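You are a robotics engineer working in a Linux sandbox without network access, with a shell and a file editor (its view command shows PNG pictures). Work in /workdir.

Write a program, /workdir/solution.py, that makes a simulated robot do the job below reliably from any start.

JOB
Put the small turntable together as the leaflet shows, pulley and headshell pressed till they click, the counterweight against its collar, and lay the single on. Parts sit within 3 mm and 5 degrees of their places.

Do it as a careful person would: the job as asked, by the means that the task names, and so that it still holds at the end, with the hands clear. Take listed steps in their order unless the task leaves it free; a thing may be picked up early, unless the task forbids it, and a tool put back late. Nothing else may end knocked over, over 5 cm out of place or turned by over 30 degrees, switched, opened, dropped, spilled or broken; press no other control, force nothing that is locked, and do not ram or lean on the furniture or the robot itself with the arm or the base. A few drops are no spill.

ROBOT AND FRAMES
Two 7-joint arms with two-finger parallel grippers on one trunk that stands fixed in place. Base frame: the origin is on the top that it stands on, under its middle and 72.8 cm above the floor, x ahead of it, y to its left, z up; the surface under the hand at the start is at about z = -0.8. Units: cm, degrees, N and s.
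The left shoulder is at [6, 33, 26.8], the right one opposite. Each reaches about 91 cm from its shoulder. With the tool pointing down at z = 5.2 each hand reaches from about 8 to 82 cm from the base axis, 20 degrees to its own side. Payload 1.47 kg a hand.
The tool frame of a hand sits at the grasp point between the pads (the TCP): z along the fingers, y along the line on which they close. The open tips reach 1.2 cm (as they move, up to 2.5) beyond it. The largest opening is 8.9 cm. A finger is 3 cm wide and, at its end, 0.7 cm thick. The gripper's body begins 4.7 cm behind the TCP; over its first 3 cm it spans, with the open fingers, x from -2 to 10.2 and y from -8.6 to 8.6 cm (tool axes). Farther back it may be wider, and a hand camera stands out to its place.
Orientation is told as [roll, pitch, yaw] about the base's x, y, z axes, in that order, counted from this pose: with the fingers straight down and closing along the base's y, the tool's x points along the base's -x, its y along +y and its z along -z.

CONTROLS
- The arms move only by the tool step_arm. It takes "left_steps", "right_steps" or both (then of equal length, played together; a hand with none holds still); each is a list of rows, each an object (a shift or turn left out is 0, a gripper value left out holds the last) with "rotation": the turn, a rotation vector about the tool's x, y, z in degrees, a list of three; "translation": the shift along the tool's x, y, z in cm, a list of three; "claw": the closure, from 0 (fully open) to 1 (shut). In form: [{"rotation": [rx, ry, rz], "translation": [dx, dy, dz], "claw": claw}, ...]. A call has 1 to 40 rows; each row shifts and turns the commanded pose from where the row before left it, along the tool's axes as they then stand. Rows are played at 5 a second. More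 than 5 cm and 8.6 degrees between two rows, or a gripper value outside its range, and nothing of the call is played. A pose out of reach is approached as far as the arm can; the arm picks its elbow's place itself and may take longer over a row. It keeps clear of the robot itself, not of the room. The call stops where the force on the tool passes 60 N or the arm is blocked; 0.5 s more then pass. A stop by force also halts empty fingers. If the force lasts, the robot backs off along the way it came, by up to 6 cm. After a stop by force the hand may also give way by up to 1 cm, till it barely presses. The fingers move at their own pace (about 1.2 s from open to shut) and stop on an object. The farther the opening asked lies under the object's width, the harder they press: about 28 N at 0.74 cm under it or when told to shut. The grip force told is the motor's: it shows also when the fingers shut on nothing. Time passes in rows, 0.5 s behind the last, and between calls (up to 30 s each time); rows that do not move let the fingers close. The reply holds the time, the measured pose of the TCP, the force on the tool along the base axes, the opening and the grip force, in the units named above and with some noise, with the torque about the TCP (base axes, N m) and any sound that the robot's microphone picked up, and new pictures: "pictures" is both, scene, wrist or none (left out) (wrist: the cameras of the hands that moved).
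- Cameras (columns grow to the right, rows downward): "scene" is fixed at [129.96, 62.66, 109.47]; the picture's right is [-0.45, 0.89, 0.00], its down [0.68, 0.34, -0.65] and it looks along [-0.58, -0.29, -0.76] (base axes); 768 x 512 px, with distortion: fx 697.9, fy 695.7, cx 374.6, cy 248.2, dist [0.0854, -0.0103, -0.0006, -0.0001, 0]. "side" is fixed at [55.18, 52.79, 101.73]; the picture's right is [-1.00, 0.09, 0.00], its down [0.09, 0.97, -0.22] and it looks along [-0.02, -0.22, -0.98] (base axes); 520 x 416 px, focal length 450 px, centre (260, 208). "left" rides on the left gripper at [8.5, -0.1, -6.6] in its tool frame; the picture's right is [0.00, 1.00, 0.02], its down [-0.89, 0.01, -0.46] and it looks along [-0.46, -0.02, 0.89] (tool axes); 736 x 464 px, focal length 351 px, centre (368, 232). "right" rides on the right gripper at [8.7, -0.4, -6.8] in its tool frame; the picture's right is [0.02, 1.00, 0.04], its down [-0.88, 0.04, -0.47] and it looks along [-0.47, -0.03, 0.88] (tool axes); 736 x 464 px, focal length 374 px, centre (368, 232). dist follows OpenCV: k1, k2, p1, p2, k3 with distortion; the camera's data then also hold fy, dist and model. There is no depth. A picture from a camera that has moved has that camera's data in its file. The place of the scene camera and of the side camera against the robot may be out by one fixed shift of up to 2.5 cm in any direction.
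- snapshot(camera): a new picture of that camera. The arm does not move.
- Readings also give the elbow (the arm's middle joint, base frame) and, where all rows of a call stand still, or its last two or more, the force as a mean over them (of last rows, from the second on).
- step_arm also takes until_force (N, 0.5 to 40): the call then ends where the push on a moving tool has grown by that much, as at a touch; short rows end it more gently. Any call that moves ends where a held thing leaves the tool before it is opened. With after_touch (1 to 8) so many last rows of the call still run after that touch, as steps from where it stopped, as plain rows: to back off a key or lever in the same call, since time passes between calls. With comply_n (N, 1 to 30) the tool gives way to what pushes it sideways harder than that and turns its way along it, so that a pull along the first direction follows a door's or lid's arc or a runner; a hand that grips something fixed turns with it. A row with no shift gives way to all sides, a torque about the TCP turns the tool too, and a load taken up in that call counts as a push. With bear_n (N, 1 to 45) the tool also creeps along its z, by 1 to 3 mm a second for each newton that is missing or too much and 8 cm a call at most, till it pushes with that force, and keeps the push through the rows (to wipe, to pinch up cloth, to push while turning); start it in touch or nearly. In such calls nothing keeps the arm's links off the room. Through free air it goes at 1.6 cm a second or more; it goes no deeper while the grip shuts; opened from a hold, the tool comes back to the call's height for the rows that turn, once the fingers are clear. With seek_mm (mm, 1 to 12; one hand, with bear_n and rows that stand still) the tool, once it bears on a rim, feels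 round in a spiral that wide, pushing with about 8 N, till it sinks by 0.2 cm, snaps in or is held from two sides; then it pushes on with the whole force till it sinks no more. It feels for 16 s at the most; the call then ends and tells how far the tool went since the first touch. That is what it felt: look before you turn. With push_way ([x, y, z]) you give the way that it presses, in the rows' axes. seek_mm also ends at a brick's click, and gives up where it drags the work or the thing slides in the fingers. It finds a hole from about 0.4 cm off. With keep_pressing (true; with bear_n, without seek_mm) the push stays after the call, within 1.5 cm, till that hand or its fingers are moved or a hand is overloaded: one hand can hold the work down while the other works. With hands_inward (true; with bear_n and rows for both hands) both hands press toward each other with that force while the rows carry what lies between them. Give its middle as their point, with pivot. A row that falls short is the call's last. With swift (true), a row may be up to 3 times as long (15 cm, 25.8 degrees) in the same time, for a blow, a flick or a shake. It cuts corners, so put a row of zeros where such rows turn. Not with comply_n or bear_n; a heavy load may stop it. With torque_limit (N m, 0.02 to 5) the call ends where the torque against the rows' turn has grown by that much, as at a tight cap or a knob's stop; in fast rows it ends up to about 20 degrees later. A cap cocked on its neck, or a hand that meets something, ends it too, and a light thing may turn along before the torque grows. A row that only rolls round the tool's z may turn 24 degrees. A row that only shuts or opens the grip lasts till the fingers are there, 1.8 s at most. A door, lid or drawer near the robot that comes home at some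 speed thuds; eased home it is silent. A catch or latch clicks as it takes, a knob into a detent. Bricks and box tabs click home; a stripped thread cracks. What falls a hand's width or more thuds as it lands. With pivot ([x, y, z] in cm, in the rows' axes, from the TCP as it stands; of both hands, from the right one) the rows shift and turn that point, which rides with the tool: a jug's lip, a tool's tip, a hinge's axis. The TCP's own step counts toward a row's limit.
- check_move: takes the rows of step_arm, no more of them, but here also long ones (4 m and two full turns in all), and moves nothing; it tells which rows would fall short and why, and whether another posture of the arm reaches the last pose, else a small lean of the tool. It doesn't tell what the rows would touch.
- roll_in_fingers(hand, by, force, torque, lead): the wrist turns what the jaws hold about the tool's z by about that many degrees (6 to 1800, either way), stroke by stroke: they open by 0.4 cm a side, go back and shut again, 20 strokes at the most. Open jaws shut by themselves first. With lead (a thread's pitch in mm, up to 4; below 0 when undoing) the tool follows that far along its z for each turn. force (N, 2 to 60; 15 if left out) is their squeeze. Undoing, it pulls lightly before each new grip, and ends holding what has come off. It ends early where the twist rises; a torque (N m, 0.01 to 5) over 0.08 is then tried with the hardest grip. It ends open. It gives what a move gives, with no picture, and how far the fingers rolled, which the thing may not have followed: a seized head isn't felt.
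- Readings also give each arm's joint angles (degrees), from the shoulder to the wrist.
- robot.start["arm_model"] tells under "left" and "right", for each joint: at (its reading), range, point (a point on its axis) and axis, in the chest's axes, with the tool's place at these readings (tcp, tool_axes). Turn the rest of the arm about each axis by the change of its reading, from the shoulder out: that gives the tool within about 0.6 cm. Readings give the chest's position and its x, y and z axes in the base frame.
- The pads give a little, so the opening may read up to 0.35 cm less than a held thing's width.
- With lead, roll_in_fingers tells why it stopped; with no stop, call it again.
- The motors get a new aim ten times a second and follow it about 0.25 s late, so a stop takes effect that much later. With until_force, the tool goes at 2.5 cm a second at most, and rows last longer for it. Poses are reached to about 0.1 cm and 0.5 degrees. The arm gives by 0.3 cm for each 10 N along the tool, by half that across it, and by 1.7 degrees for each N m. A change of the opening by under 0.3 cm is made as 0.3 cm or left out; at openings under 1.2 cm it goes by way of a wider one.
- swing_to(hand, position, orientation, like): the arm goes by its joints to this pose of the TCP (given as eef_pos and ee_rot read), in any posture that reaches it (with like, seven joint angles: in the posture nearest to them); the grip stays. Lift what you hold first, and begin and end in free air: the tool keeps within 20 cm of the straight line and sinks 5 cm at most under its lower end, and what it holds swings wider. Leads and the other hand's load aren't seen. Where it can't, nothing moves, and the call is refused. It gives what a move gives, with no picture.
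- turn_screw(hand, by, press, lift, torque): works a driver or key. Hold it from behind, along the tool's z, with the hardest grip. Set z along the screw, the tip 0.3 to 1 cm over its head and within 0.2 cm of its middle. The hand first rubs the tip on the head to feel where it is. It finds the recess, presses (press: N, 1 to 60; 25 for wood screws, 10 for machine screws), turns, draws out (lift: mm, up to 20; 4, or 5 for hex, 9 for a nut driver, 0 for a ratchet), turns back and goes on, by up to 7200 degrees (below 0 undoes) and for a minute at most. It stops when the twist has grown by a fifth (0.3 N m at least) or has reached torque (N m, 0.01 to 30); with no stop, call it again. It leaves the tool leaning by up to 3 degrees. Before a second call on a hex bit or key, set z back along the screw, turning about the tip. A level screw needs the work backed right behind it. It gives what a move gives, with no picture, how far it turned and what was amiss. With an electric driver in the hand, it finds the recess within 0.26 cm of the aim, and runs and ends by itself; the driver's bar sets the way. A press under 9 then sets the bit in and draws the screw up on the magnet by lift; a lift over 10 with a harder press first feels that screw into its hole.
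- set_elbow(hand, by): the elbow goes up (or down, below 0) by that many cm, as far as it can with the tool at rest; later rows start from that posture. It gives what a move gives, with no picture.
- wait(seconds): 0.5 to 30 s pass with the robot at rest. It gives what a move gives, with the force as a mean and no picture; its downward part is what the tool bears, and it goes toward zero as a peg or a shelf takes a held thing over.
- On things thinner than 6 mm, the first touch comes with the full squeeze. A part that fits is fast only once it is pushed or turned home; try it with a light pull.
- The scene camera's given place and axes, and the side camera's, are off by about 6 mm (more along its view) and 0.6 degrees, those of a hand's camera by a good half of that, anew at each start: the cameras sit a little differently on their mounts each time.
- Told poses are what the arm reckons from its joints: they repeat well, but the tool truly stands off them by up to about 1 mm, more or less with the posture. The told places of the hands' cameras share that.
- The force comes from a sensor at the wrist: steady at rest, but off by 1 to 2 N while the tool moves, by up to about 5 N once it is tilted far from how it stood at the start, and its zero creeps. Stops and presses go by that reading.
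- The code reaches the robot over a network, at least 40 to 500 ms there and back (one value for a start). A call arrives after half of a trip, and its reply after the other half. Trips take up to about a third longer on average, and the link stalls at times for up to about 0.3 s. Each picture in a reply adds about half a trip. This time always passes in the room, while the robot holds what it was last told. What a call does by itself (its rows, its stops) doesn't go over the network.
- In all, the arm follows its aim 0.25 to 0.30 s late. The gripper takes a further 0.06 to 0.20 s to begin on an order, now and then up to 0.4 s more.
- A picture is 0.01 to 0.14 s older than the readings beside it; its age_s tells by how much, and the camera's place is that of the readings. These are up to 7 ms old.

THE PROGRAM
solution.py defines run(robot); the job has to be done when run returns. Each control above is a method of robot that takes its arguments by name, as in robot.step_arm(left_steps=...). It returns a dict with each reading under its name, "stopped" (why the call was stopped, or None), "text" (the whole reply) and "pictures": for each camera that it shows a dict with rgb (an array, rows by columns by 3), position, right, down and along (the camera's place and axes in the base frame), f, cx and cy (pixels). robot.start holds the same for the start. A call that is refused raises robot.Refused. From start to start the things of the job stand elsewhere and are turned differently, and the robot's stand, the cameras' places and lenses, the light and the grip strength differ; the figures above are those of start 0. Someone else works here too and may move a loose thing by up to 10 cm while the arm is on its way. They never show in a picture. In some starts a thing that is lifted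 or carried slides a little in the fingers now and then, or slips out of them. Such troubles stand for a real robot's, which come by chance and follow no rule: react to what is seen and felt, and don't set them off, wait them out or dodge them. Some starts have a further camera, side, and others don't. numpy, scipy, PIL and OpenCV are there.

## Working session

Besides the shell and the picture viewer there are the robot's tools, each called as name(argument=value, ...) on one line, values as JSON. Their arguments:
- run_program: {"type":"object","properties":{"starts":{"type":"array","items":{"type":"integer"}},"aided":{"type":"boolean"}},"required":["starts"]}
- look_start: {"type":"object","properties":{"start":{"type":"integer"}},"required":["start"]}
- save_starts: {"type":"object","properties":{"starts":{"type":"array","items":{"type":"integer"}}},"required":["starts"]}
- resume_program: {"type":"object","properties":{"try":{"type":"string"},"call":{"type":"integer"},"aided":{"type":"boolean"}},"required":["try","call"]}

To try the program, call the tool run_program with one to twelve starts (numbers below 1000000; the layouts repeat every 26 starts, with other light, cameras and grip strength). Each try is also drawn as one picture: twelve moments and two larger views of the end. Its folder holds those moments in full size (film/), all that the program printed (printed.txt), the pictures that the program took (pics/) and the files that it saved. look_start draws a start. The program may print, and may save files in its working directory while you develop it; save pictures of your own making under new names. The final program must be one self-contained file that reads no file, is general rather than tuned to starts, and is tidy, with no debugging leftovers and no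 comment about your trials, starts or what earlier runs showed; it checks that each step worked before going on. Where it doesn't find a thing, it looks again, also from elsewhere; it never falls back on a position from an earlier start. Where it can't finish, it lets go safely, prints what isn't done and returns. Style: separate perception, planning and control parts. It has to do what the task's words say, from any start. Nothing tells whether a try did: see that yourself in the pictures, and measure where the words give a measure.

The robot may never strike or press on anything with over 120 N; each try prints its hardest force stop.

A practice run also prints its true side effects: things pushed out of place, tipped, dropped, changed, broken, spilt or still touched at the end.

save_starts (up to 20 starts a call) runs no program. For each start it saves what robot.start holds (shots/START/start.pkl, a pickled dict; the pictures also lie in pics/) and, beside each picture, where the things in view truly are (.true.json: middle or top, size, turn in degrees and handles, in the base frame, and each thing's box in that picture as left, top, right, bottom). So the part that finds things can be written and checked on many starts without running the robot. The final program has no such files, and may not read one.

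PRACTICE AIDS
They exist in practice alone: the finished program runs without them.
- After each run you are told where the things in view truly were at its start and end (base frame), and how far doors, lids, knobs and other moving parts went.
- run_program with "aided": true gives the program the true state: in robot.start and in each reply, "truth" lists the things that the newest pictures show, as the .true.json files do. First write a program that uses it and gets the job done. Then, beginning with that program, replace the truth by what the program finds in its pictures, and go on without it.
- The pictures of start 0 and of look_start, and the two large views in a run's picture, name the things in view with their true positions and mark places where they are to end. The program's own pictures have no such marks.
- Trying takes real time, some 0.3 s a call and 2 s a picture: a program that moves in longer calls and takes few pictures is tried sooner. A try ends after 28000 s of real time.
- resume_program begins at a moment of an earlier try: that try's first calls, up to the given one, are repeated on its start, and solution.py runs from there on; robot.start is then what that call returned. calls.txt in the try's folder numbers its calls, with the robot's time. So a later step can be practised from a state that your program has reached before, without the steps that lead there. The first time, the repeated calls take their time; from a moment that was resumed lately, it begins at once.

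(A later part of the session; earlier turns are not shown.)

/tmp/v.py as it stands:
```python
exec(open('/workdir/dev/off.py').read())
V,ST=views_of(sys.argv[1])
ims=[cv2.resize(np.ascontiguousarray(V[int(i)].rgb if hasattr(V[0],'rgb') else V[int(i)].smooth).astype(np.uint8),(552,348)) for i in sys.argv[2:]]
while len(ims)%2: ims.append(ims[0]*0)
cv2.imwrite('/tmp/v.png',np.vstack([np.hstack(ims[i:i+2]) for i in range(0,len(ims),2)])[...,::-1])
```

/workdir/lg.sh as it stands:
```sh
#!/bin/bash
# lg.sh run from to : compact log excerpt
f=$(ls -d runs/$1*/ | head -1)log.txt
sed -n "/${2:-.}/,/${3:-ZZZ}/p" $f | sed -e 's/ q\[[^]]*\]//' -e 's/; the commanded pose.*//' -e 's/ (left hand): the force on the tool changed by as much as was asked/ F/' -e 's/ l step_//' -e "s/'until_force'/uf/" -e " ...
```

```bash
cd /workdir && for s in 27 28 31 35; do grep '!!' runs/022_start$s/log.txt | sed "s/'name.*'centre'//; s/'size.*'yaw'//" | cut -c1-120; W=120 ./lg.sh 022_start$s "take platter" "DROPPING pl" | tail -9 | sed -e 's/ r\[[^]]*\]//'; done
```

```text
!! DROPPING platter [ 1.45 -0.07  2.72]
!! VIEWS platter 16 [{: [33.6, 11.0, 2.6], : 67.0, 'tilt': 14, 'foot_top_z': [0.0, 5.2]}]
!! DROPPING tone arm [ 1.85 -0.1   3.23]
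!! VIEWS tone arm 21 [{: [21.6, 19.5, 1.2], : 105.0, 'tilt': 94, 'foot_top_z': [-0.4, 2.8]}]
!! DROPPING single [-3.02 -0.1   0.04]
!! VIEWS single 26 [{: [75.8, 12.6, 2.7], : 154.0, 'tilt': 16, 'foot_top_z': [-0.6, 6.0]}]
!! DROPPING headshell [ 1.54 -1.12  1.04]
!! VIEWS headshell 31 [{: [33.3, 27.2, 1.4], : 45.0, 'tilt': 90, 'foot_top_z': [0.3, 2.5]}]
  #34 77.0 23 {uf: 7} p[34.6,19.41,5.57] F[-0.5,-0.3,-0.6] w3.0 
  ~ platter [30.0, 14.3, 3.4] -> [29.9, 14.1, 3.7] 54.0 16
  #35 78.5 1  p[34.63,19.4,5.68] F[-0.6,-0.5,0.2] w1.01 
  #36 79.8 3  p[34.63,19.4,5.67] F[-0.7,-0.8,0.3] w1.01 
  ~ platter [29.9, 14.1, 3.7] -> [30.0, 14.2, 7.6] 54.0 16
  #37 81.9 7  p[34.7,19.4,9.62] F[-0.6,-0.8,-2.3] w1.01 
  ~ platter [30.0, 14.2, 7.6] -> [31.4, 14.1, 10.4] 54.0 16
  #38 83.3 3  p[36.11,19.33,12.38] F[-0.7,-0.9,-2.2] w1.01 
!! DROPPING platter [ 1.45 -0.07  2.72]
!! DROPPING platter [2.73 0.01 1.77]
!! VIEWS platter 16 [{: [32.6, 14.4, 2.7], : 109.0, 'tilt': 14, 'foot_top_z': [-0.1, 5.5]}]
!! DROPPING tone arm [ 2.49 -0.01  2.69]
!! VIEWS tone arm 21 [{: [19.9, 22.4, 1.4], : -175.0, 'tilt': 101, 'foot_top_z': [-1.7, 4.4]}]
!! DROPPING single [-0.03 -0.    0.91]
!! VIEWS single 26 [{: [77.6, 22.6, 3.2], : 16.0, 'tilt': 18, 'foot_top_z': [-0.4, 6.7]}]
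!! DROPPING headshell [ 2.95 -2.09  2.31]
!! VIEWS headshell 31 [{: [43.7, 34.0, 20.0], : 10.0, 'tilt': 99, 'foot_top_z': [18.3, 21.8]}]
  ~ platter [29.2, 18.1, 3.1] -> [29.1, 18.0, 3.6] 103.0 9
  #36 73.1 23 {uf: 7} p[33.54,23.09,5.61] F[-4.4,5.3,-1.0] w2.99 
  #37 74.5 1  p[33.53,23.09,5.6] F[-4.2,5.2,-0.4] w0.99 
  #38 75.6 3  p[33.53,23.08,5.6] F[-4.2,5.2,-0.6] w0.99 
  ~ platter [29.0, 17.9, 3.8] -> [29.0, 18.0, 7.9] 103.0 15
  #39 77.6 7  p[33.51,23.18,9.65] F[-4.5,5.1,-2.2] w0.99 
  ~ platter [29.0, 18.0, 7.9] -> [31.8, 18.0, 9.6] 103.0 15
  #40 78.8 3  p[36.29,23.17,11.39] F[-4.2,5.2,-2.4] w0.99 
!! DROPPING platter [2.73 0.01 1.77]
!! platter it slipped out of the fingers
!! DROPPING tone arm [ 1.19 -0.02  3.22]
!! VIEWS tone arm 18 [{: [30.7, 17.8, 1.4], : -84.0, 'tilt': 94, 'foot_top_z': [-0.2, 2.9]}]
!! DROPPING single [-0.74 -0.06  2.46]
!! VIEWS single 23 [{: [80.5, 14.2, 2.8], : -4.0, 'tilt': 15, 'foot_top_z': [0.3, 5.3]}]
!! DROPPING headshell [ 2.75 -2.19  1.87]
!! VIEWS headshell 28 [{: [41.4, 28.1, 1.6], : 82.0, 'tilt': 90, 'foot_top_z': [0.5, 2.7]}]
  #115 200.7 l wait 0 {'seconds': 2} p[42.14,27.17,13.67] F[-0.5,0.6,-0.5] w2.16 
  #116 202.3 5  p[48.37,29.86,21.01] F[-0.4,0.3,-0.2] w2.16 
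  #117 204.2 1  p[48.33,29.83,20.96] F[-0.2,0.2,0.0] w8.88 
  #119 206.7 8  p[42.55,24.81,21.79] F[-0.1,0.2,-0.5] w8.88 
  #120 208.1 l swing 0  p[42.58,24.8,21.71] F[-0.3,0.5,0.4] w8.88 
  #121 209.4 3  p[41.72,24.1,21.85] F[-0.5,0.3,-0.5] w8.88 
  #123 211.6 7  p[42.04,33.9,21.02] F[-0.1,0.3,-0.4] w8.88 
  #124 212.8 l swing 0  p[42.0,33.87,20.93] F[-0.2,0.5,-0.4] w8.88 
!! VIEWS headshell 28 [{'name': 'headshell', 'centre': [41.4, 28.1, 1.6], 'size': [3.0, 2.2, 4.2], 'yaw': 82.0, 'tilt': 
!! DROPPING platter [ 0.37 -0.06  1.14]
!! VIEWS platter 16 [{: [33.1, 14.9, 3.3], : -70.0, 'tilt': 16, 'foot_top_z': [0.0, 6.6]}]
!! DROPPING tone arm [ 2.24 -0.36  2.92]
!! VIEWS tone arm 21 [{: [25.0, 20.9, 1.5], : -172.0, 'tilt': 99, 'foot_top_z': [-1.5, 4.4]}]
!! DROPPING single [-1.84 -0.    2.85]
!! VIEWS single 26 [{: [78.8, 10.6, 3.2], : 165.0, 'tilt': 18, 'foot_top_z': [-0.7, 7.0]}]
!! DROPPING headshell [ 0.13 -0.17  0.17]
!! VIEWS headshell 31 [{: [43.2, 34.3, 20.0], : 11.0, 'tilt': 99, 'foot_top_z': [18.3, 21.8]}]
  #35 74.3 23 {uf: 7} p[30.53,22.0,5.75] F[0.9,-0.2,-1.8] w2.96 
  ~ platter [31.0, 15.0, 3.5] -> [31.0, 14.9, 3.8] -75.0 15
  #36 75.7 1  p[30.53,21.99,5.75] F[1.0,-0.3,-1.3] w1.01 
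  #37 76.9 3  p[30.53,21.99,5.75] F[1.2,-0.4,-1.3] w1.01 
  ~ platter [31.0, 14.9, 3.8] -> [30.9, 14.9, 7.8] -75.0 15
  #38 78.9 7  p[30.45,21.99,9.75] F[0.8,-0.4,-3.4] w1.01 
  ~ platter [30.9, 14.9, 7.8] -> [31.3, 14.8, 9.0] -75.0 15
  #39 79.7 1  p[30.82,21.9,10.95] F[0.9,-0.1,-3.2] w1.01 
!! DROPPING platter [ 0.37 -0.06  1.14]
```

```bash
cd /workdir && W=170 ./lg.sh 022_start31 "take platter" "take tone" | tail -12; W=170 ./lg.sh 022_start35 "DROPPING headshell" | head -12;  python3 /tmp/v.py 022_start31 18 19 20 24; cp /tmp/v.png /tmp/v1.png
```

```text
best_fit: 0.89 platter [35.5  12.77  3.22] tilt 0.1 yaw -88.5 ERR [ 0.   -0.03  0.02] (tilt 0 yaw 128.0) 
track_part: platter [35.5  12.77  3.22] tilt 0.0 yaw -88.5 ERR [ 0.   -0.03  0.02] (tilt 0 yaw 128.0) 
  #35 69.2 1  p[35.18,23.15,6.35] r[55.0,0.0,-178.6] F[0.6,0.5,-0.6] w2.95 
  ~ platter [35.5, 12.8, 3.2] -> [35.5, 12.5, 3.6] 128.0 9
  #36 74.4 23 {uf: 7} p[35.3,19.58,5.87] r[74.9,-0.1,-178.5] F[0.3,0.0,-1.8] w2.95 
  ~ platter [35.5, 12.5, 3.6] -> [35.5, 12.4, 3.9] 128.0 15
  #37 75.9 1  p[35.3,19.56,5.91] r[74.9,-0.1,-178.5] F[0.6,0.2,-1.1] w0.99 
  #38 77.1 3  p[35.3,19.56,5.91] r[74.9,-0.1,-178.5] F[0.6,0.1,-1.0] w0.99 
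  ~ platter [35.5, 12.4, 3.9] -> [36.3, 5.6, 2.1] 126.0 15
  #39 79.0 7  p[35.27,19.62,9.87] r[74.8,0.0,-178.5] F[0.4,0.6,-1.0] w0.0 stopped in row 7 (left hand): the held thing left the tool
!! platter it slipped out of the fingers
-- take tone arm @39
!! DROPPING headshell [ 0.13 -0.17  0.17]
  ~ headshell [37.4, 29.6, 5.7] -> [37.5, 29.3, 5.7] -65.0 90
  #129 209.0 1  p[38.27,30.78,7.61] r[-0.1,-15.1,-155.0] F[-0.2,-0.6,-0.3] w2.2 
  ~ headshell [37.5, 29.3, 5.7] -> [38.6, 29.8, 10.1] -65.0 90
  #130 210.2 3  p[39.32,31.3,11.95] r[-0.1,-15.1,-155.0] F[-0.1,-0.4,-0.7] w2.2 
  #131 212.7 l wait 0 {'seconds': 2} p[39.31,31.28,11.91] r[-0.1,-15.1,-155.0] F[-0.1,-0.4,-0.7] w2.2 
  ~ headshell [38.6, 29.8, 10.0] -> [40.8, 31.0, 19.8] -90.0 95
  #132 214.6 6  p[41.86,32.02,21.78] r[0.1,-9.9,-180.0] F[-0.2,-0.3,-0.4] w2.2 
  ~ headshell [40.8, 31.0, 19.8] -> [41.0, 27.6, 20.9] -90.0 95
  #133 216.4 1  p[41.83,32.01,21.65] r[0.0,-10.0,-180.0] F[-0.3,-0.3,-0.4] w8.87 
  ~ headshell [41.0, 27.6, 20.9] -> [38.8, 22.8, 20.0] -41.0 121
  #135 219.0 9  p[36.06,25.84,21.93] r[-12.6,16.1,-134.6] F[-0.5,0.0,0.2] w8.87 
```

View /tmp/v1.png

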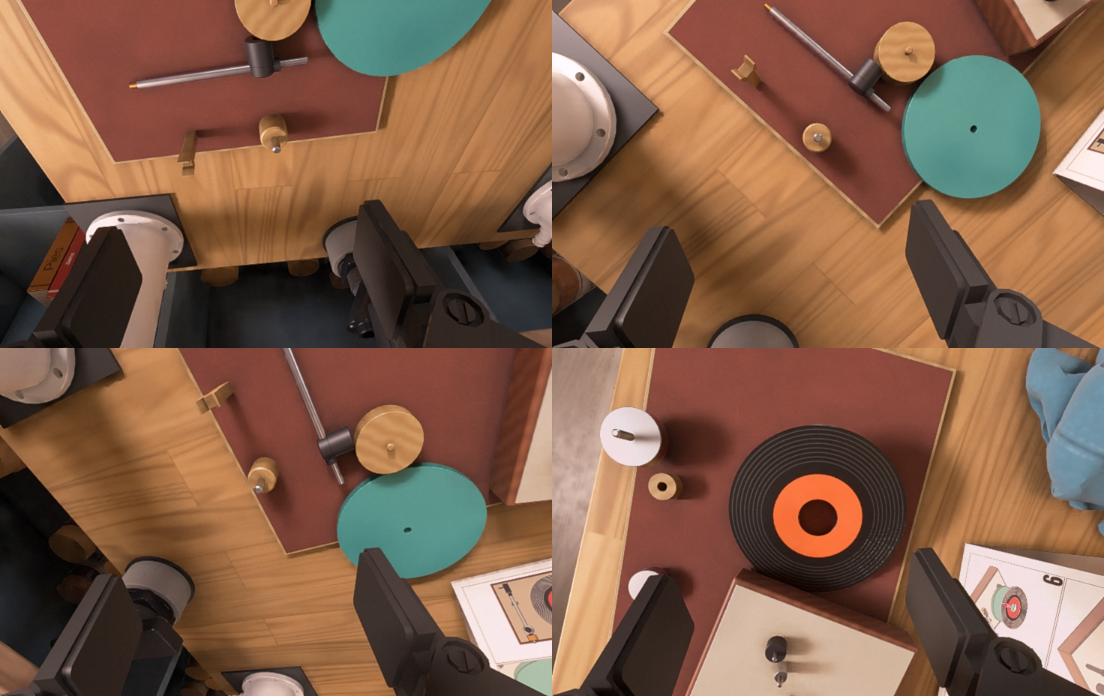

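```bash
cd /workdir && wc -l src/*.py && cat src/80_job.py
```

```text
   101 src/00_head.py
   191 src/10_solids.py
   178 src/12_models.py
   280 src/20_vision.py
    64 src/30_search.py
   195 src/32_parts.py
    63 src/34_layout.py
   184 src/40_kinematics.py
    65 src/42_views.py
   176 src/45_grasps.py
   147 src/47_handling.py
   176 src/60_arm.py
   171 src/70_cell.py
   359 src/80_job.py
  2350 total
# ======================================================================================
# Control: the job
# ======================================================================================


class Step:
    """Takes one part, fits it and checks that it sits."""

    NEAR_ENOUGH = 0.25
    # How far a part may have shifted and turned in the fingers.
    STEADY = (0.1, 0.05, 0.05, 0.05, 0.1, 0.1)
    PINCH_SLIDING = (0.5, 0.05, 0.3, 1, 6, 3)
    DISC_SLIDING = (1, 0, 1, 4, 0, 2)
    # How far it may lie off its seat once it is let go.
    SETTLING = (0.25, 0.25, 0.25, 1, 1, 2)

    def __init__(self, bench, fitting):
        self.bench, self.arm, self.scene = bench, bench.arm, bench.scene
        self.fitting, self.name = fitting, fitting.name
        self.spin, self.clicked = pose(), False
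        self.taken_at, self.goes_in_grip = None, 0

    def attempt(self, number):
        """One go at the step, from whatever state the last one left."""
        if number or self.name not in self.scene:
            self.take_stock(number)
        if not self.sits() and not self.wants_pressing():
            if not self.arm.held:
                self.take()
            if not self.engaged(self.arm.load()):
                self.offer()
            self.push_home()
            self.let_go()
        if self.wants_pressing():
            self.press_on()
        need(self.sits(), "it does not sit")
        if self.scene[self.name].is_round:
            self.scene.put(self.fitting.seated(self.scene))
        self.scene.assembled.append(self.name)

    def take_stock(self, number):
        if number and self.name not in self.scene:
            self.scene.last_seen[self.name] = self.arm.tool[:3, 3]
        self.bench.back_off()
        self.bench.relocate_assembly()
        self.goes_in_grip += 1
        if self.arm.held and self.goes_in_grip > 1:
            self.put_back()
        if not self.arm.held:
            self.bench.search(self.name, number)

    def give_up(self, number):
        if self.arm.held and number == 0:
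            self.put_back()
        elif self.arm.held:
            self.bench.set_down()
        self.bench.back_off()

    def still_sits(self, views):
        """Whether a later look at the fitted part finds nothing amiss."""
        part, support = wide_fit(self.scene[self.name], views, self.SETTLING, self.scene.others())
        self.scene.put(part)
        return support > 0.3 and self.sits()

    def sits(self):
        """Whether the part is known to be in its seat, and has clicked if it should."""
        if self.name not in self.scene:
            return False
        part, seated = self.scene[self.name], self.fitting.seated(self.scene)
        if self.fitting.button:
            return self.clicked and self.engaged(part)
        to_go, aside = self.fitting.shortfall(self.scene, part)
        if not self.engaged(part) or max(to_go, aside) > self.NEAR_ENOUGH:
            return False
        askew = min(separation(twin.frame, seated.frame)[1] for twin in twins(self.fitting, part))
        if part.is_round:
            askew = min(angle_between(twin.up, seated.up) for twin in twins(self.fitting, part))
        return askew < 3 + 6 / part.extent ** 2

    def wants_pressing(self):
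        """Whether the part is on its pin and has only to be pressed home."""
        return (self.fitting.button and not self.clicked
                and self.name in self.scene and self.engaged(self.scene[self.name]))

    def engaged(self, part):
        """Whether the part is already some way onto its pin."""
        to_go, aside = self.fitting.shortfall(self.scene, part)
        return aside < 0.5 and -0.5 < to_go < self.fitting.travel - 0.3

    def track_part(self, views):
        part = confirmed(self.scene[self.name], views, self.scene.others(), (1, 1, 0.2, 3, 3, 10))
        need(part and belief(part, views[-1:], self.scene.others()) > 0.3, "it is not where it was")
        self.scene.put(part)
        return part

    def look_closely(self, tool, part):
        arm = self.arm
        self.bench.travel(plan_close_look(arm.chain, arm.camera, self.bench.obstacles(),
                                          arm.riders(), tool, part))
        return arm.look()

    def take(self):
        """Picks the part up so that it can be fitted, turning it over first where need be."""
        for _ in range(3):
            situation = self.arm.chain, self.bench.obstacles(self.name), self.scene, self.fitting
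            plan = plan_picking(*situation)
            if plan:
                return self.pick(*plan)
            self.turn_over(*need(plan_turning(*situation), "there is no way to grasp it"))
        raise Setback("it will not lie right")

    def turn_over(self, grasp, goal):
        self.pick(self.scene[self.name], grasp)
        self.bench.travel(shift(2 * Z) @ goal)
        self.bench.set_down()
        self.arm.move(shift(4 * Z) @ goal, pace=1)
        self.scene.last_seen[self.name] = goal[:3, 3]
        self.bench.search(self.name, 0)

    def pick(self, part, grasp):
        arm, bench = self.arm, self.bench
        self.scene.put(part)
        arm.open_to(max(grasp.opening, 4))
        views = [self.look_closely(grasp.path(part)[1], part)]
        part = self.track_part(views)
        arm.open_to(grasp.opening)
        bench.travel(grasp.path(part)[0])
        part = self.track_part([*views, arm.look()])
        hover, *path = grasp.path(part)
        arm.settle(hover, hover[:3, 2], 0.06)
        if arm.feel(*path, force=7, pace=0.4):
            need(separation(arm.tool, path[-1])[0] < 0.25, "the fingers met something")
            arm.move(shift(0.15 * Z) @ arm.aim)
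        arm.grip(part, grasp)
        self.scene.forget(self.name)
        self.taken_at, self.goes_in_grip = arm.aim, 0
        self.spin = turn(Z, heading((inverse(self.fitting.seated(self.scene).frame) @ part.frame)[:3, 0]))
        if not self.engaged(part):
            arm.move(shift(4 * Z) @ arm.aim, pace=1)

    def put_back(self):
        """Lets go of the part: on its pin if it is on, else where it was taken from."""
        arm = self.arm
        if not self.engaged(arm.load()):
            self.bench.travel(shift(3 * Z) @ self.taken_at)
            arm.feel(self.taken_at, force=4, pace=0.2)
        self.scene.put(model(self.name, arm.load().frame))
        self.release()

    def release(self):
        arm = self.arm
        arm.open_to(arm.opening + self.fitting.slack)
        arm.move(arm.aim @ shift(-4 * Z), pace=1)

    def goal(self, gap):
        return self.fitting.tool_at(self.scene, self.spin, self.arm.held.frame, gap)

    def plan_spin(self):
        arm = self.arm
        spin, _ = plan_placing(arm.chain, self.bench.obstacles(), self.scene, self.fitting,
                               arm.held.frame, arm.opening)
        self.spin = need(spin, "it cannot be fitted as it is held")

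    def measure_load(self, view, freedom):
        """Fits the part in the fingers, as having stayed put unless it has plainly slid."""
        load, support = best_fit(self.arm.load(), [view], self.STEADY, self.scene.others())
        slid = wide_fit(self.arm.load(), [view], freedom, self.scene.others())
        if slid[1] > support + 0.08 or self.fitting.is_disc:
            load, support = slid
        need(support > 0.3, "it is not to be made out in the fingers")
        self.arm.correct_load(load)
        view.fingers = [*apart_from(load, view.fingers), load]

    def watch_assembly(self):
        """A view from the lookout, lined up with the assembly as the left hand knows it."""
        view, assembly = self.bench.watch(), self.scene.assembly()
        need(edge_support(assembly, [view], self.bench.loose(), 3) > 0.3,
             "the plinth is not where it was")
        calibrate_by_edges([view], [assembly], np.zeros(6), NEAR, self.bench.loose())
        return view

    def track_seat(self, views):
        """Fits the assembly, and the part's carrier within its play, to close views."""
        scene, carrier = self.scene, self.fitting.carrier
        self.bench.track_assembly(views)
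        if carrier != "plinth":
            scene.put(best_fit(scene[carrier], views, (0.1, 0.1, 0.1, 1, 1, 2), scene.others())[0])

    def offer(self):
        """Brings the part before its seat and lines the two up."""
        arm, bench, fitting, scene = self.arm, self.bench, self.fitting, self.scene
        self.plan_spin()
        if fitting.is_disc:
            scene.put(fit(scene[fitting.carrier], [self.watch_assembly()], (0.1, 0.1, 0, 0, 0, 0),
                          scene.others()))
            for gap in (fitting.travel + 3.5, fitting.travel + 0.8):
                bench.travel(self.goal(gap))
                self.measure_load(self.watch_assembly(), self.DISC_SLIDING)
        else:
            views = [self.look_closely(self.goal(0), model(self.name, fitting.seated(scene).frame))]
            self.measure_load(views[0], self.PINCH_SLIDING)
            bench.track_assembly(views)
            bench.travel(self.goal(fitting.travel + 1))
            views.append(arm.look())
            self.measure_load(views[1], self.PINCH_SLIDING)
            self.track_seat(views)
        self.line_up()

    def line_up(self, offset=ORIGIN):
        self.arm.settle(shift(offset) @ self.goal(self.fitting.travel + 0.3),
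                        self.fitting.direction(self.scene))

    def to_go(self):
        return (self.goal(0)[:3, 3] - self.arm.tool[:3, 3]) @ self.fitting.direction(self.scene)

    def advance(self):
        """Moves the part along its way till it touches or should be home."""
        way = self.fitting.direction(self.scene)
        self.arm.feel(shift((self.to_go() + 0.15) * way) @ self.arm.aim, force=4, pace=0.1)

    def disc_hangs(self):
        """Whether the lookout sees the disc higher than it should be by now."""
        disc, _ = wide_fit(self.arm.load(), [self.watch_assembly()], self.DISC_SLIDING,
                           self.scene.others())
        return (disc.position - (self.goal(0) @ self.arm.held.frame)[:3, 3])[2] > 0.4

    def lower_disc(self):
        """Lowers a disc over its pin, combing for it where need be. Tells whether it is on."""
        for trial in range(4):
            if trial or self.fitting.snug:
                self.arm.comb(0.85)
            self.advance()
            if not self.disc_hangs():
                return True
            self.arm.move(self.goal(self.fitting.travel + 0.8), pace=0.4)
            self.measure_load(self.watch_assembly(), self.DISC_SLIDING)
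            self.line_up()
        return False

    def lower_part(self):
        """Lowers a small part, feeling for its seat where it catches. Tells whether it is on."""
        self.advance()
        for _ in range(2):
            if self.to_go() > 0.45:
                self.arm.seek(-Z)
                self.advance()
        return self.engaged(self.arm.load())

    def thread_part(self):
        """Slides a part onto the loose tone arm, trying again beside where it butts."""
        side = np.cross(self.fitting.direction(self.scene), Z)
        for across, up in ((0, 0), (0, -1), (1, 0.5), (-1, 0.5), (0, 1.5), (-1.5, -1), (1.5, -1)):
            self.line_up(0.11 * (across * side + up * Z))
            self.advance()
            if self.engaged(self.arm.load()):
                return True
        return False

    def push_home(self):
        """Puts the part into its seat. What goes on sideways is pressed home in the grip."""
        arm, fitting, way = self.arm, self.fitting, self.fitting.direction(self.scene)
        arm.tare()
        clicks = arm.clicks
        slide_on = (self.lower_disc if fitting.is_disc else
                    self.lower_part if fitting.goes_down else self.thread_part)
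        if self.engaged(arm.load()):
            self.advance()
        elif not slide_on():
            arm.move(self.goal(fitting.travel + 1), pace=0.5)
            raise Setback("it did not go on")
        if not fitting.goes_down and arm.clicks == clicks:
            arm.press(way, 4, self.to_go() + 0.3)
            if arm.clicks == clicks and (fitting.button or self.to_go() > 0.2):
                with self.bench.plinth_held():
                    arm.press(way, 25, max(self.to_go(), 0) + 0.6)
        arm.ease()
        self.clicked |= arm.clicks > clicks

    def let_go(self):
        """Opens, draws back and looks where the part is."""
        self.scene.put(self.fitting.seated(self.scene))
        self.release()
        self.examine([self.watch_assembly() if self.fitting.is_disc else self.arm.look()])

    def examine(self, views):
        """Fits the part, which should be in its seat, to the views."""
        if not self.fitting.goes_down:
            self.track_seat(views)
        seated = self.fitting.seated(self.scene)
        part, support = wide_fit(seated, views, self.SETTLING, self.scene.others())
        self.scene.put(part)
        need(support > LIKELY, "it is not to be seen in its seat")

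    def press_on(self):
        """Presses on the part with shut fingers till it clicks."""
        arm, fitting, way = self.arm, self.fitting, self.fitting.direction(self.scene)
        goal = plan_upright(arm.chain, self.bench.obstacles(self.name), arm.aim,
                            carry(fitting.seated(self.scene).frame, fitting.button))
        before = shift(-2 * way) @ need(goal, "there is no way to press it")
        arm.open_to(0)
        self.bench.travel(before)
        with nullcontext() if fitting.goes_down else self.bench.plinth_held():
            arm.tare()
            clicks = arm.clicks
            arm.feel(shift(0.2 * way) @ goal, force=4, pace=0.2)
            arm.press(way, 52 if fitting.goes_down else 30, 0.6)
            self.clicked = arm.clicks > clicks
            arm.move(arm.tool, before, pace=0.7)


class Job:
    """Fits the parts in the leaflet's order and goes over the whole at the end."""

    ATTEMPTS, ROUNDS = 5, 2
    IN_VIEW_AT_THE_END = ("tone arm", "counterweight", "headshell", "single")

    def __init__(self, bench):
        self.bench, self.scene = bench, bench.scene
        self.steps = [Step(bench, fitting) for fitting in FITTINGS]

    def persist(self, task, attempt, attempts=ATTEMPTS):
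        """Repeats an attempt till it succeeds. Tells whether it did."""
        for number in range(attempts):
            try:
                attempt(number)
                return True
            except (Setback, self.bench.robot.Refused) as setback:
                print(f"{task}: {setback}")
        return False

    def open_steps(self):
        return [step for step in self.steps if step.name not in self.scene.assembled]

    def inspect(self, variation):
        """Looks at the finished turntable from three sides and reopens steps that came undone."""
        views = self.bench.look_around(carry(self.scene["plinth"].frame, (3, 0, 8)), variation)
        self.bench.track_assembly(views)
        for step in self.steps:
            if step.name in self.IN_VIEW_AT_THE_END and not step.still_sits(views):
                print(f"{step.name}: it has come out of its seat")
                self.scene.assembled.remove(step.name)

    def assemble(self):
        for _ in range(self.ROUNDS):
            for step in self.open_steps():
                if not self.persist(step.name, step.attempt):
                    self.persist("letting go", step.give_up, 3)
                    return
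            self.persist("the last look", self.inspect, 3)
            if not self.open_steps():
                return


def run(robot):
    job = Job(Workbench(robot))
    if job.persist("finding the work", job.bench.find_work):
        job.assemble()
    missing = [step.name for step in job.open_steps()]
    print(f"Not fitted: {', '.join(missing)}." if missing else "The turntable is put together.")
```

```bash
cd /workdir && cat src/70_cell.py src/60_arm.py
```

```text
# ======================================================================================
# Control: getting about and keeping track of things
# ======================================================================================


class Workbench:
    """The left arm, which works, the right one, which watches, and what they know of the scene."""

    # Points on the board to look at, and the wished side and lean of the camera.
    SURVEY = ((-27, 5, 0, -10), (-10, 10, 0, -10), (8, 10, 0, -15), (26, 10, 0, -25),
              (26, 10, 110, 0), (9, 11, 90, 0), (-9, 11, 90, 5), (-27, 9, 70, 0))
    ROUND = ((0, 10), (50, -25), (100, 10))
    CLEAR_HEIGHT, LOOKOUT_HEIGHT = 24.0, 41.0

    def __init__(self, robot):
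        self.robot, self.scene = robot, Scene()
        self.arm, self.lookout = Arm(robot, "left"), Arm(robot, "right")

    def obstacles(self, *ignored, arm=None, wary=False):
        """What a hand must keep off; if wary, also wherever unseen things may stand."""
        zones = ["leaflet", "anything"] if wary else ["leaflet"]
        other = self.arm if arm is self.lookout else self.lookout
        return Obstacles([*self.scene.others(*ignored), other.body(),
                          *(model(zone, self.scene["board"].frame) for zone in zones)])

    def travel(self, goal, arm=None, wary=False):
        """Takes a hand, by default the left, through free air to a pose."""
        arm, obstacles = arm or self.arm, self.obstacles(arm=arm, wary=wary)
        need(goal, "no pose is in reach")
        route = plan_route(arm.chain, arm.joints, arm.aim, goal, arm.riders(), obstacles)
        if route is None:
            arm.move(shift(max(self.CLEAR_HEIGHT - arm.aim[2, 3], 0) * Z) @ arm.aim)
            above = self.scene["board"].position + self.CLEAR_HEIGHT * Z
            arm.swing(goal if goal[2, 3] > self.CLEAR_HEIGHT else
                      need(plan_upright(arm.chain, obstacles, goal, above), "there is no way on"))
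            route = plan_route(arm.chain, arm.joints, arm.aim, goal, arm.riders(), obstacles)
        need(route, "there is no way on")
        while route:
            count = arm.chain.steady_stretch(route, arm.joints)
            arm.move(*route[:count])
            del route[:count]
            room, sway = obstacles.gaps(carry(arm.aim, arm.riders()), 3).min(), abs(arm.joints[2])
            if sway > 15 and room >= min(3, 0.6 + (sway / 30) ** 2):
                arm.raise_elbow()

    def back_off(self):
        """Draws the empty hand out from among the things and lets whatever moves come to rest."""
        arm = self.arm
        if arm.squeezing and not arm.held:
            arm.tare()
            if arm.opening > 0.1:
                self.set_down()
        if not arm.held and self.obstacles().gaps(carry(arm.tool, arm.riders()), 2).min() < 2:
            arm.feel(shift(4 * unit(0.3 * Z - arm.tool[:3, 2])) @ arm.aim, force=15, pace=0.5)
        self.robot.wait(seconds=2)

    def set_down(self):
        """Lowers whatever is in the fingers till it touches something, and lets go of it."""
        arm = self.arm
        arm.feel(shift((self.scene["board"].position - arm.aim[:3, 3]) * Z) @ arm.aim,
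                 force=3, pace=0.3)
        arm.open_to(arm.opening + 1)

    def view_of(self, point, distance, side, lean):
        arm = self.arm
        self.travel(plan_viewpoint(arm.chain, arm.camera, self.obstacles(wary=True), point,
                                   distance, side, lean), wary=True)
        if arm.opening < MAX_OPENING - 0.5:
            arm.open_to(MAX_OPENING)
        return arm.look()

    def sweep(self, variation):
        """Views of the whole board; each variation takes them from other places."""
        board, nudge = self.scene["board"].frame, (0, -8, 3)[variation % 3]
        return [self.view_of(carry(board, (x, y + nudge, 0)), 31 + min(variation, 4), side, lean)
                for x, y, side, lean in self.SURVEY]

    def find_work(self, variation):
        """Finds the board in the fixed cameras, then everything on it with the left hand's."""
        scene = self.scene
        if variation % 2 == 0 or "board" not in scene:
            views = [View(self.robot.snapshot(camera=camera)["pictures"][camera], Mount())
                     for camera in self.robot.start["pictures"] if camera != "right"]
            board, score = find_board(views, self.arm.chain.shoulder * Y / 3 + 50 * X, 50)
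            need(score > 0.25, "the board is not to be seen")
            scene.put(board)
        self.post_lookout()
        views = self.sweep(variation)
        scene.put(*find_layout(views, scene["board"].position))
        need("plinth" in scene, "the plinth is not to be seen")
        review(scene, PARTS, views, scene["board"].position, 48)
        self.post_lookout()
        landmarks = [scene[name] for name in ("board", "plinth", *STANDS) if name in scene]
        calibrate_by_edges([self.watch()], landmarks, np.zeros(6), FAR[2:], scene.others())

    def post_lookout(self):
        """Puts the right hand's camera over the leaflet, facing the plinth."""
        arm, board = self.lookout, self.scene["board"].frame
        goal = plan_lookout(arm.chain, arm.camera, arm.joints, Obstacles([model("leaflet", board)]),
                            *carry(board, [(-14, -26, 43), (0, -3, 6)]))
        need(goal, "the right hand has no place to watch from")
        if separation(arm.aim, goal)[1] > 20:
            arm.move(shift(max(self.LOOKOUT_HEIGHT - arm.aim[2, 3], 0) * Z) @ arm.aim)
        arm.swing(goal)

    @contextmanager
    def plinth_held(self):
        """The right hand bears on the deck meanwhile, so that the plinth cannot slide."""
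        arm, post = self.lookout, self.lookout.aim
        goal = plan_steadying(arm.chain, self.obstacles(arm=arm), self.scene["plinth"],
                              self.arm.chain.links(self.arm.joints))
        above = need(goal, "the right hand cannot reach the plinth") @ shift(-12 * Z)
        arm.open_to(0)
        try:
            self.travel(above, arm)
            arm.tare()
            need(arm.feel(goal @ shift(0.6 * Z), force=4, pace=0.4), "the deck is not to be felt")
            need(separation(arm.tool, goal)[0] < 1.8, "the right hand met something")
            arm.press(-Z, 35, 1)
            yield
        finally:
            self.arm.ease()
            if arm.tool[2, 3] < above[2, 3]:
                arm.move(arm.tool, above, pace=1.5)
            self.travel(post, arm)
            arm.open_to(MAX_OPENING)

    def watch(self):
        """A view from the lookout."""
        return self.lookout.look(self.arm.body(), *([self.arm.load()] if self.arm.held else []))

    def loose(self):
        """What is known but not part of the assembly."""
        return self.scene.others(*self.scene.assembled)

    def relocate_assembly(self):
        """Looks from the lookout whether the plinth is still in its place, and finds it if not."""
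        views, assembly = [self.watch()], self.scene.assembly()
        if edge_support(assembly, views, self.loose(), 1.5) < SURE:
            found, support = wide_fit(assembly, views, SLIDING, self.loose())
            if support < LIKELY:
                found = find_plinth(assembly, views, assembly.position, 14, SLIDING) or assembly
            self.scene.move_assembly(found.frame)

    def track_assembly(self, views):
        """Fits the plinth and what it carries to close views."""
        assembly, support = best_fit(self.scene.assembly(), views, (1, 1, 0.2, 0.2, 0.2, 3),
                                     self.loose())
        need(support > LIKELY, "the plinth is not where it was")
        self.scene.move_assembly(assembly.frame)

    def look_around(self, point, variation):
        return [self.view_of(point, 28, side + (0, -40, 40)[variation % 3], lean)
                for side, lean in self.ROUND]

    def search(self, name, variation):
        """Looks for a part round where it was last, then over the whole board."""
        scene = self.scene
        names = [name, *(part for part in PARTS if part not in (name, *scene.assembled))]
        if name in scene.last_seen:
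            spot = scene.last_seen[name] * (1, 1, 0)
            spot += floor_under(np.array([spot]), scene.others())[0].clip(-1) * Z
            views = self.look_around(spot, variation)
            if scene["plinth"].distance(np.array([spot]))[0] < 6:
                self.track_assembly(views)
            review(scene, names, views, spot, 16)
        if name not in scene:
            review(scene, names, self.sweep(variation), scene["board"].position, 48)
        need(name in scene, "it is not to be seen")


# ======================================================================================
# Control: the arms
# ======================================================================================


class Setback(Exception):
    """A step did not go as planned."""


def need(value, complaint):
    """The value, unless it is missing or false."""
    if value is None or value is False or value is np.False_:
        raise Setback(complaint)
    return value


class Arm:
    """One arm with its gripper and camera. It keeps track of its aim and of what it holds."""

    POINTING_DOWN = np.diag([-1.0, 1.0, -1.0])
    ROWS_PER_CALL = 40

    def __init__(self, robot, hand):
        self.robot, self.hand = robot, hand
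        self.chain, self.mount = Chain(robot.start, hand), Mount()
        self.clicks = 0
        self.held, self.held_width, self.squeezing = None, 0.0, False
        self._read(robot.start)
        self.aim, self.unloaded = self.tool, self.force
        self.camera = inverse(self.tool) @ View(robot.start["pictures"][hand], self.mount).told

    def _read(self, reply):
        angles = Rotation.from_euler("xyz", reply[f"{self.hand}_ee_rot"], degrees=True)
        self.tool = pose(angles.as_matrix() @ self.POINTING_DOWN, reply[f"{self.hand}_eef_pos"])
        self.joints = np.array(reply[f"{self.hand}_joint angles"])
        self.opening = float(np.clip(reply[f"{self.hand}_width"], 0, MAX_OPENING))
        self.force = np.array(reply.get(f"{self.hand}_mean force")
                              or reply[f"{self.hand}_contact_force"])
        self.stopped = reply["stopped"]
        self.clicks += "heard: snap" in reply["text"]
        if self.stopped:
            self.aim = self.tool
        if self.held and (self.opening < 0.3 * self.held_width
                          or "left the tool" in str(self.stopped)):
            self.held = None
            raise Setback("it slipped out of the fingers")

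    def _play(self, rows, **options):
        self._read(self.robot.step_arm(**{f"{self.hand}_steps": rows}, **options))

    def follow(self, poses, **options):
        """Moves through the poses, one a row. Tells whether nothing stopped it."""
        for first in range(0, len(poses), self.ROWS_PER_CALL):
            rows = []
            for goal in poses[first:first + self.ROWS_PER_CALL]:
                step, self.aim = inverse(self.aim) @ goal, goal
                rows.append({"translation": step[:3, 3].tolist(),
                             "rotation": vector_of(step).tolist()})
            self._play(rows, **options)
            if self.stopped:
                return False
        return True

    def move(self, *corners, pace=4.0, spin=8.0):
        """Moves along the corners, which it has to reach."""
        need(self.follow(spaced([self.aim, *corners], pace, spin)), "the arm was stopped")
        distance, angle = separation(self.aim, self.tool)
        if distance > 2 or angle > 8:
            self.aim = self.tool
            raise Setback("the arm fell short")

    def feel(self, *corners, force, pace):
        """Moves slowly along the corners till it touches something. Tells whether it did."""
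        return not self.follow(spaced([self.aim, *corners], pace, 5 * pace), until_force=force)

    def settle(self, goal, way, tolerance=0.04):
        """Goes to the goal and corrects till the tool lies on the line through it along way."""
        self.move(goal, pace=1.5)
        for _ in range(4):
            miss = np.cross(self.tool[:3, 3] - goal[:3, 3], way)
            if np.linalg.norm(miss) < tolerance:
                break
            self.aim = between(self.aim, self.tool, 0.7)
            self.move(goal)

    def press(self, way, force, reach):
        """Pushes along a way, giving way sideways, till a click, the force or the reach's end."""
        unloaded, start, clicks = self.unloaded, self.tool[:3, 3], self.clicks
        for _ in range(30):
            load = self.force - unloaded
            push = -load @ way
            if self.clicks > clicks or push > force or (self.tool[:3, 3] - start) @ way > reach:
                break
            step = (0.08 - 0.2 * way[2]) * way + 0.03 * (load + push * way)
            if not self.follow([shift(step) @ self.aim]):
                break

    def ease(self):
        """Stops pushing."""
        if np.linalg.norm(self.force - self.unloaded) > 1.5:
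            self.move(self.tool, pace=0.5)

    def comb(self, depth):
        """Sets a disc down a little past its pin and draws it back in a zigzag till it catches."""
        ahead = unit(self.aim[:3, 2] * (1, 1, 0))
        start = shift(0.35 * ahead - depth * Z) @ self.aim
        self.move(shift(depth * Z) @ start, start, pace=0.3)
        self.follow([shift(0.45 * np.sin(10 * np.pi * share) * np.cross(Z, ahead)
                           - 0.8 * share * ahead) @ start for share in np.linspace(0, 1, 41)[1:]],
                    until_force=4)
        self.ease()
        pull = (self.force - self.unloaded) * (1, 1, 0)
        self.move(shift(np.clip(0.05 * pull, -0.2, 0.2)) @ self.aim)

    def seek(self, way):
        """Bears lightly along a way and feels round till the load sinks in."""
        self.follow([self.aim] * 5, bear_n=8, seek_mm=3, push_way=(way @ self.aim[:3, :3]).tolist())
        self.aim = self.tool

    def swing(self, goal):
        """Goes to the goal by the joints, into the usual posture."""
        joints = need(self.chain.posture(goal), "a pose is out of reach")
        angles = Rotation.from_matrix(goal[:3, :3] @ self.POINTING_DOWN).as_euler("xyz", True)
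        reply = self.robot.swing_to(hand=self.hand, position=goal[:3, 3].tolist(),
                                    orientation=angles.tolist(), like=joints.tolist())
        self.aim = goal
        self._read(reply)
        need(not self.stopped, "the arm was stopped")

    def raise_elbow(self):
        """Goes back into the usual posture on the spot, if it can."""
        if self.chain.posture(self.aim) is not None:
            with suppress(self.robot.Refused):
                self.swing(self.aim)

    def open_to(self, opening):
        self.held, self.squeezing = None, opening == 0
        self._play([{"claw": float(np.clip(1 - opening / MAX_OPENING, 0, 1))}])

    def grip(self, part, grasp):
        """Shuts the fingers on a part that lies between them as the grasp has it."""
        self.open_to(0)
        self.tare()
        if abs(self.opening - grasp.width) > min(0.4, 0.6 * grasp.width):
            self.open_to(grasp.opening)
            raise Setback("the fingers missed it")
        self.held, self.held_width = part.at(inverse(grasp.tool)), self.opening

    def tare(self):
        """Stands still and takes the force felt as zero."""
        self.follow([self.aim] * 3)
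        self.unloaded = self.force

    def load(self):
        """What it holds, in the base frame."""
        pads = self.tool @ shift((tip_reach(self.opening) - 0.6) * Z)
        return Body(self.held.name, self.held.solids, self.tool @ self.held.frame, pads)

    def correct_load(self, body):
        self.held = self.held.at(inverse(self.tool) @ body.frame)

    def riders(self):
        """Points on the hand and its load, in the tool's frame."""
        load = [carry(self.held.frame, skin(self.held.solids))] if self.held else []
        return np.concatenate([hand_skin(self.opening), *load])

    def body(self):
        return Body("hand", hand_solids(round(self.opening, 1)), self.tool)

    def look(self, *covers):
        """A view from its camera; covers are moving things that hide a part of the scene."""
        picture = self.robot.snapshot(camera=self.hand)["pictures"][self.hand]
        fingers = Body("fingers", self.body().solids[:6], self.tool)
        return View(picture, self.mount, [fingers, *covers, *([self.load()] if self.held else [])])
```

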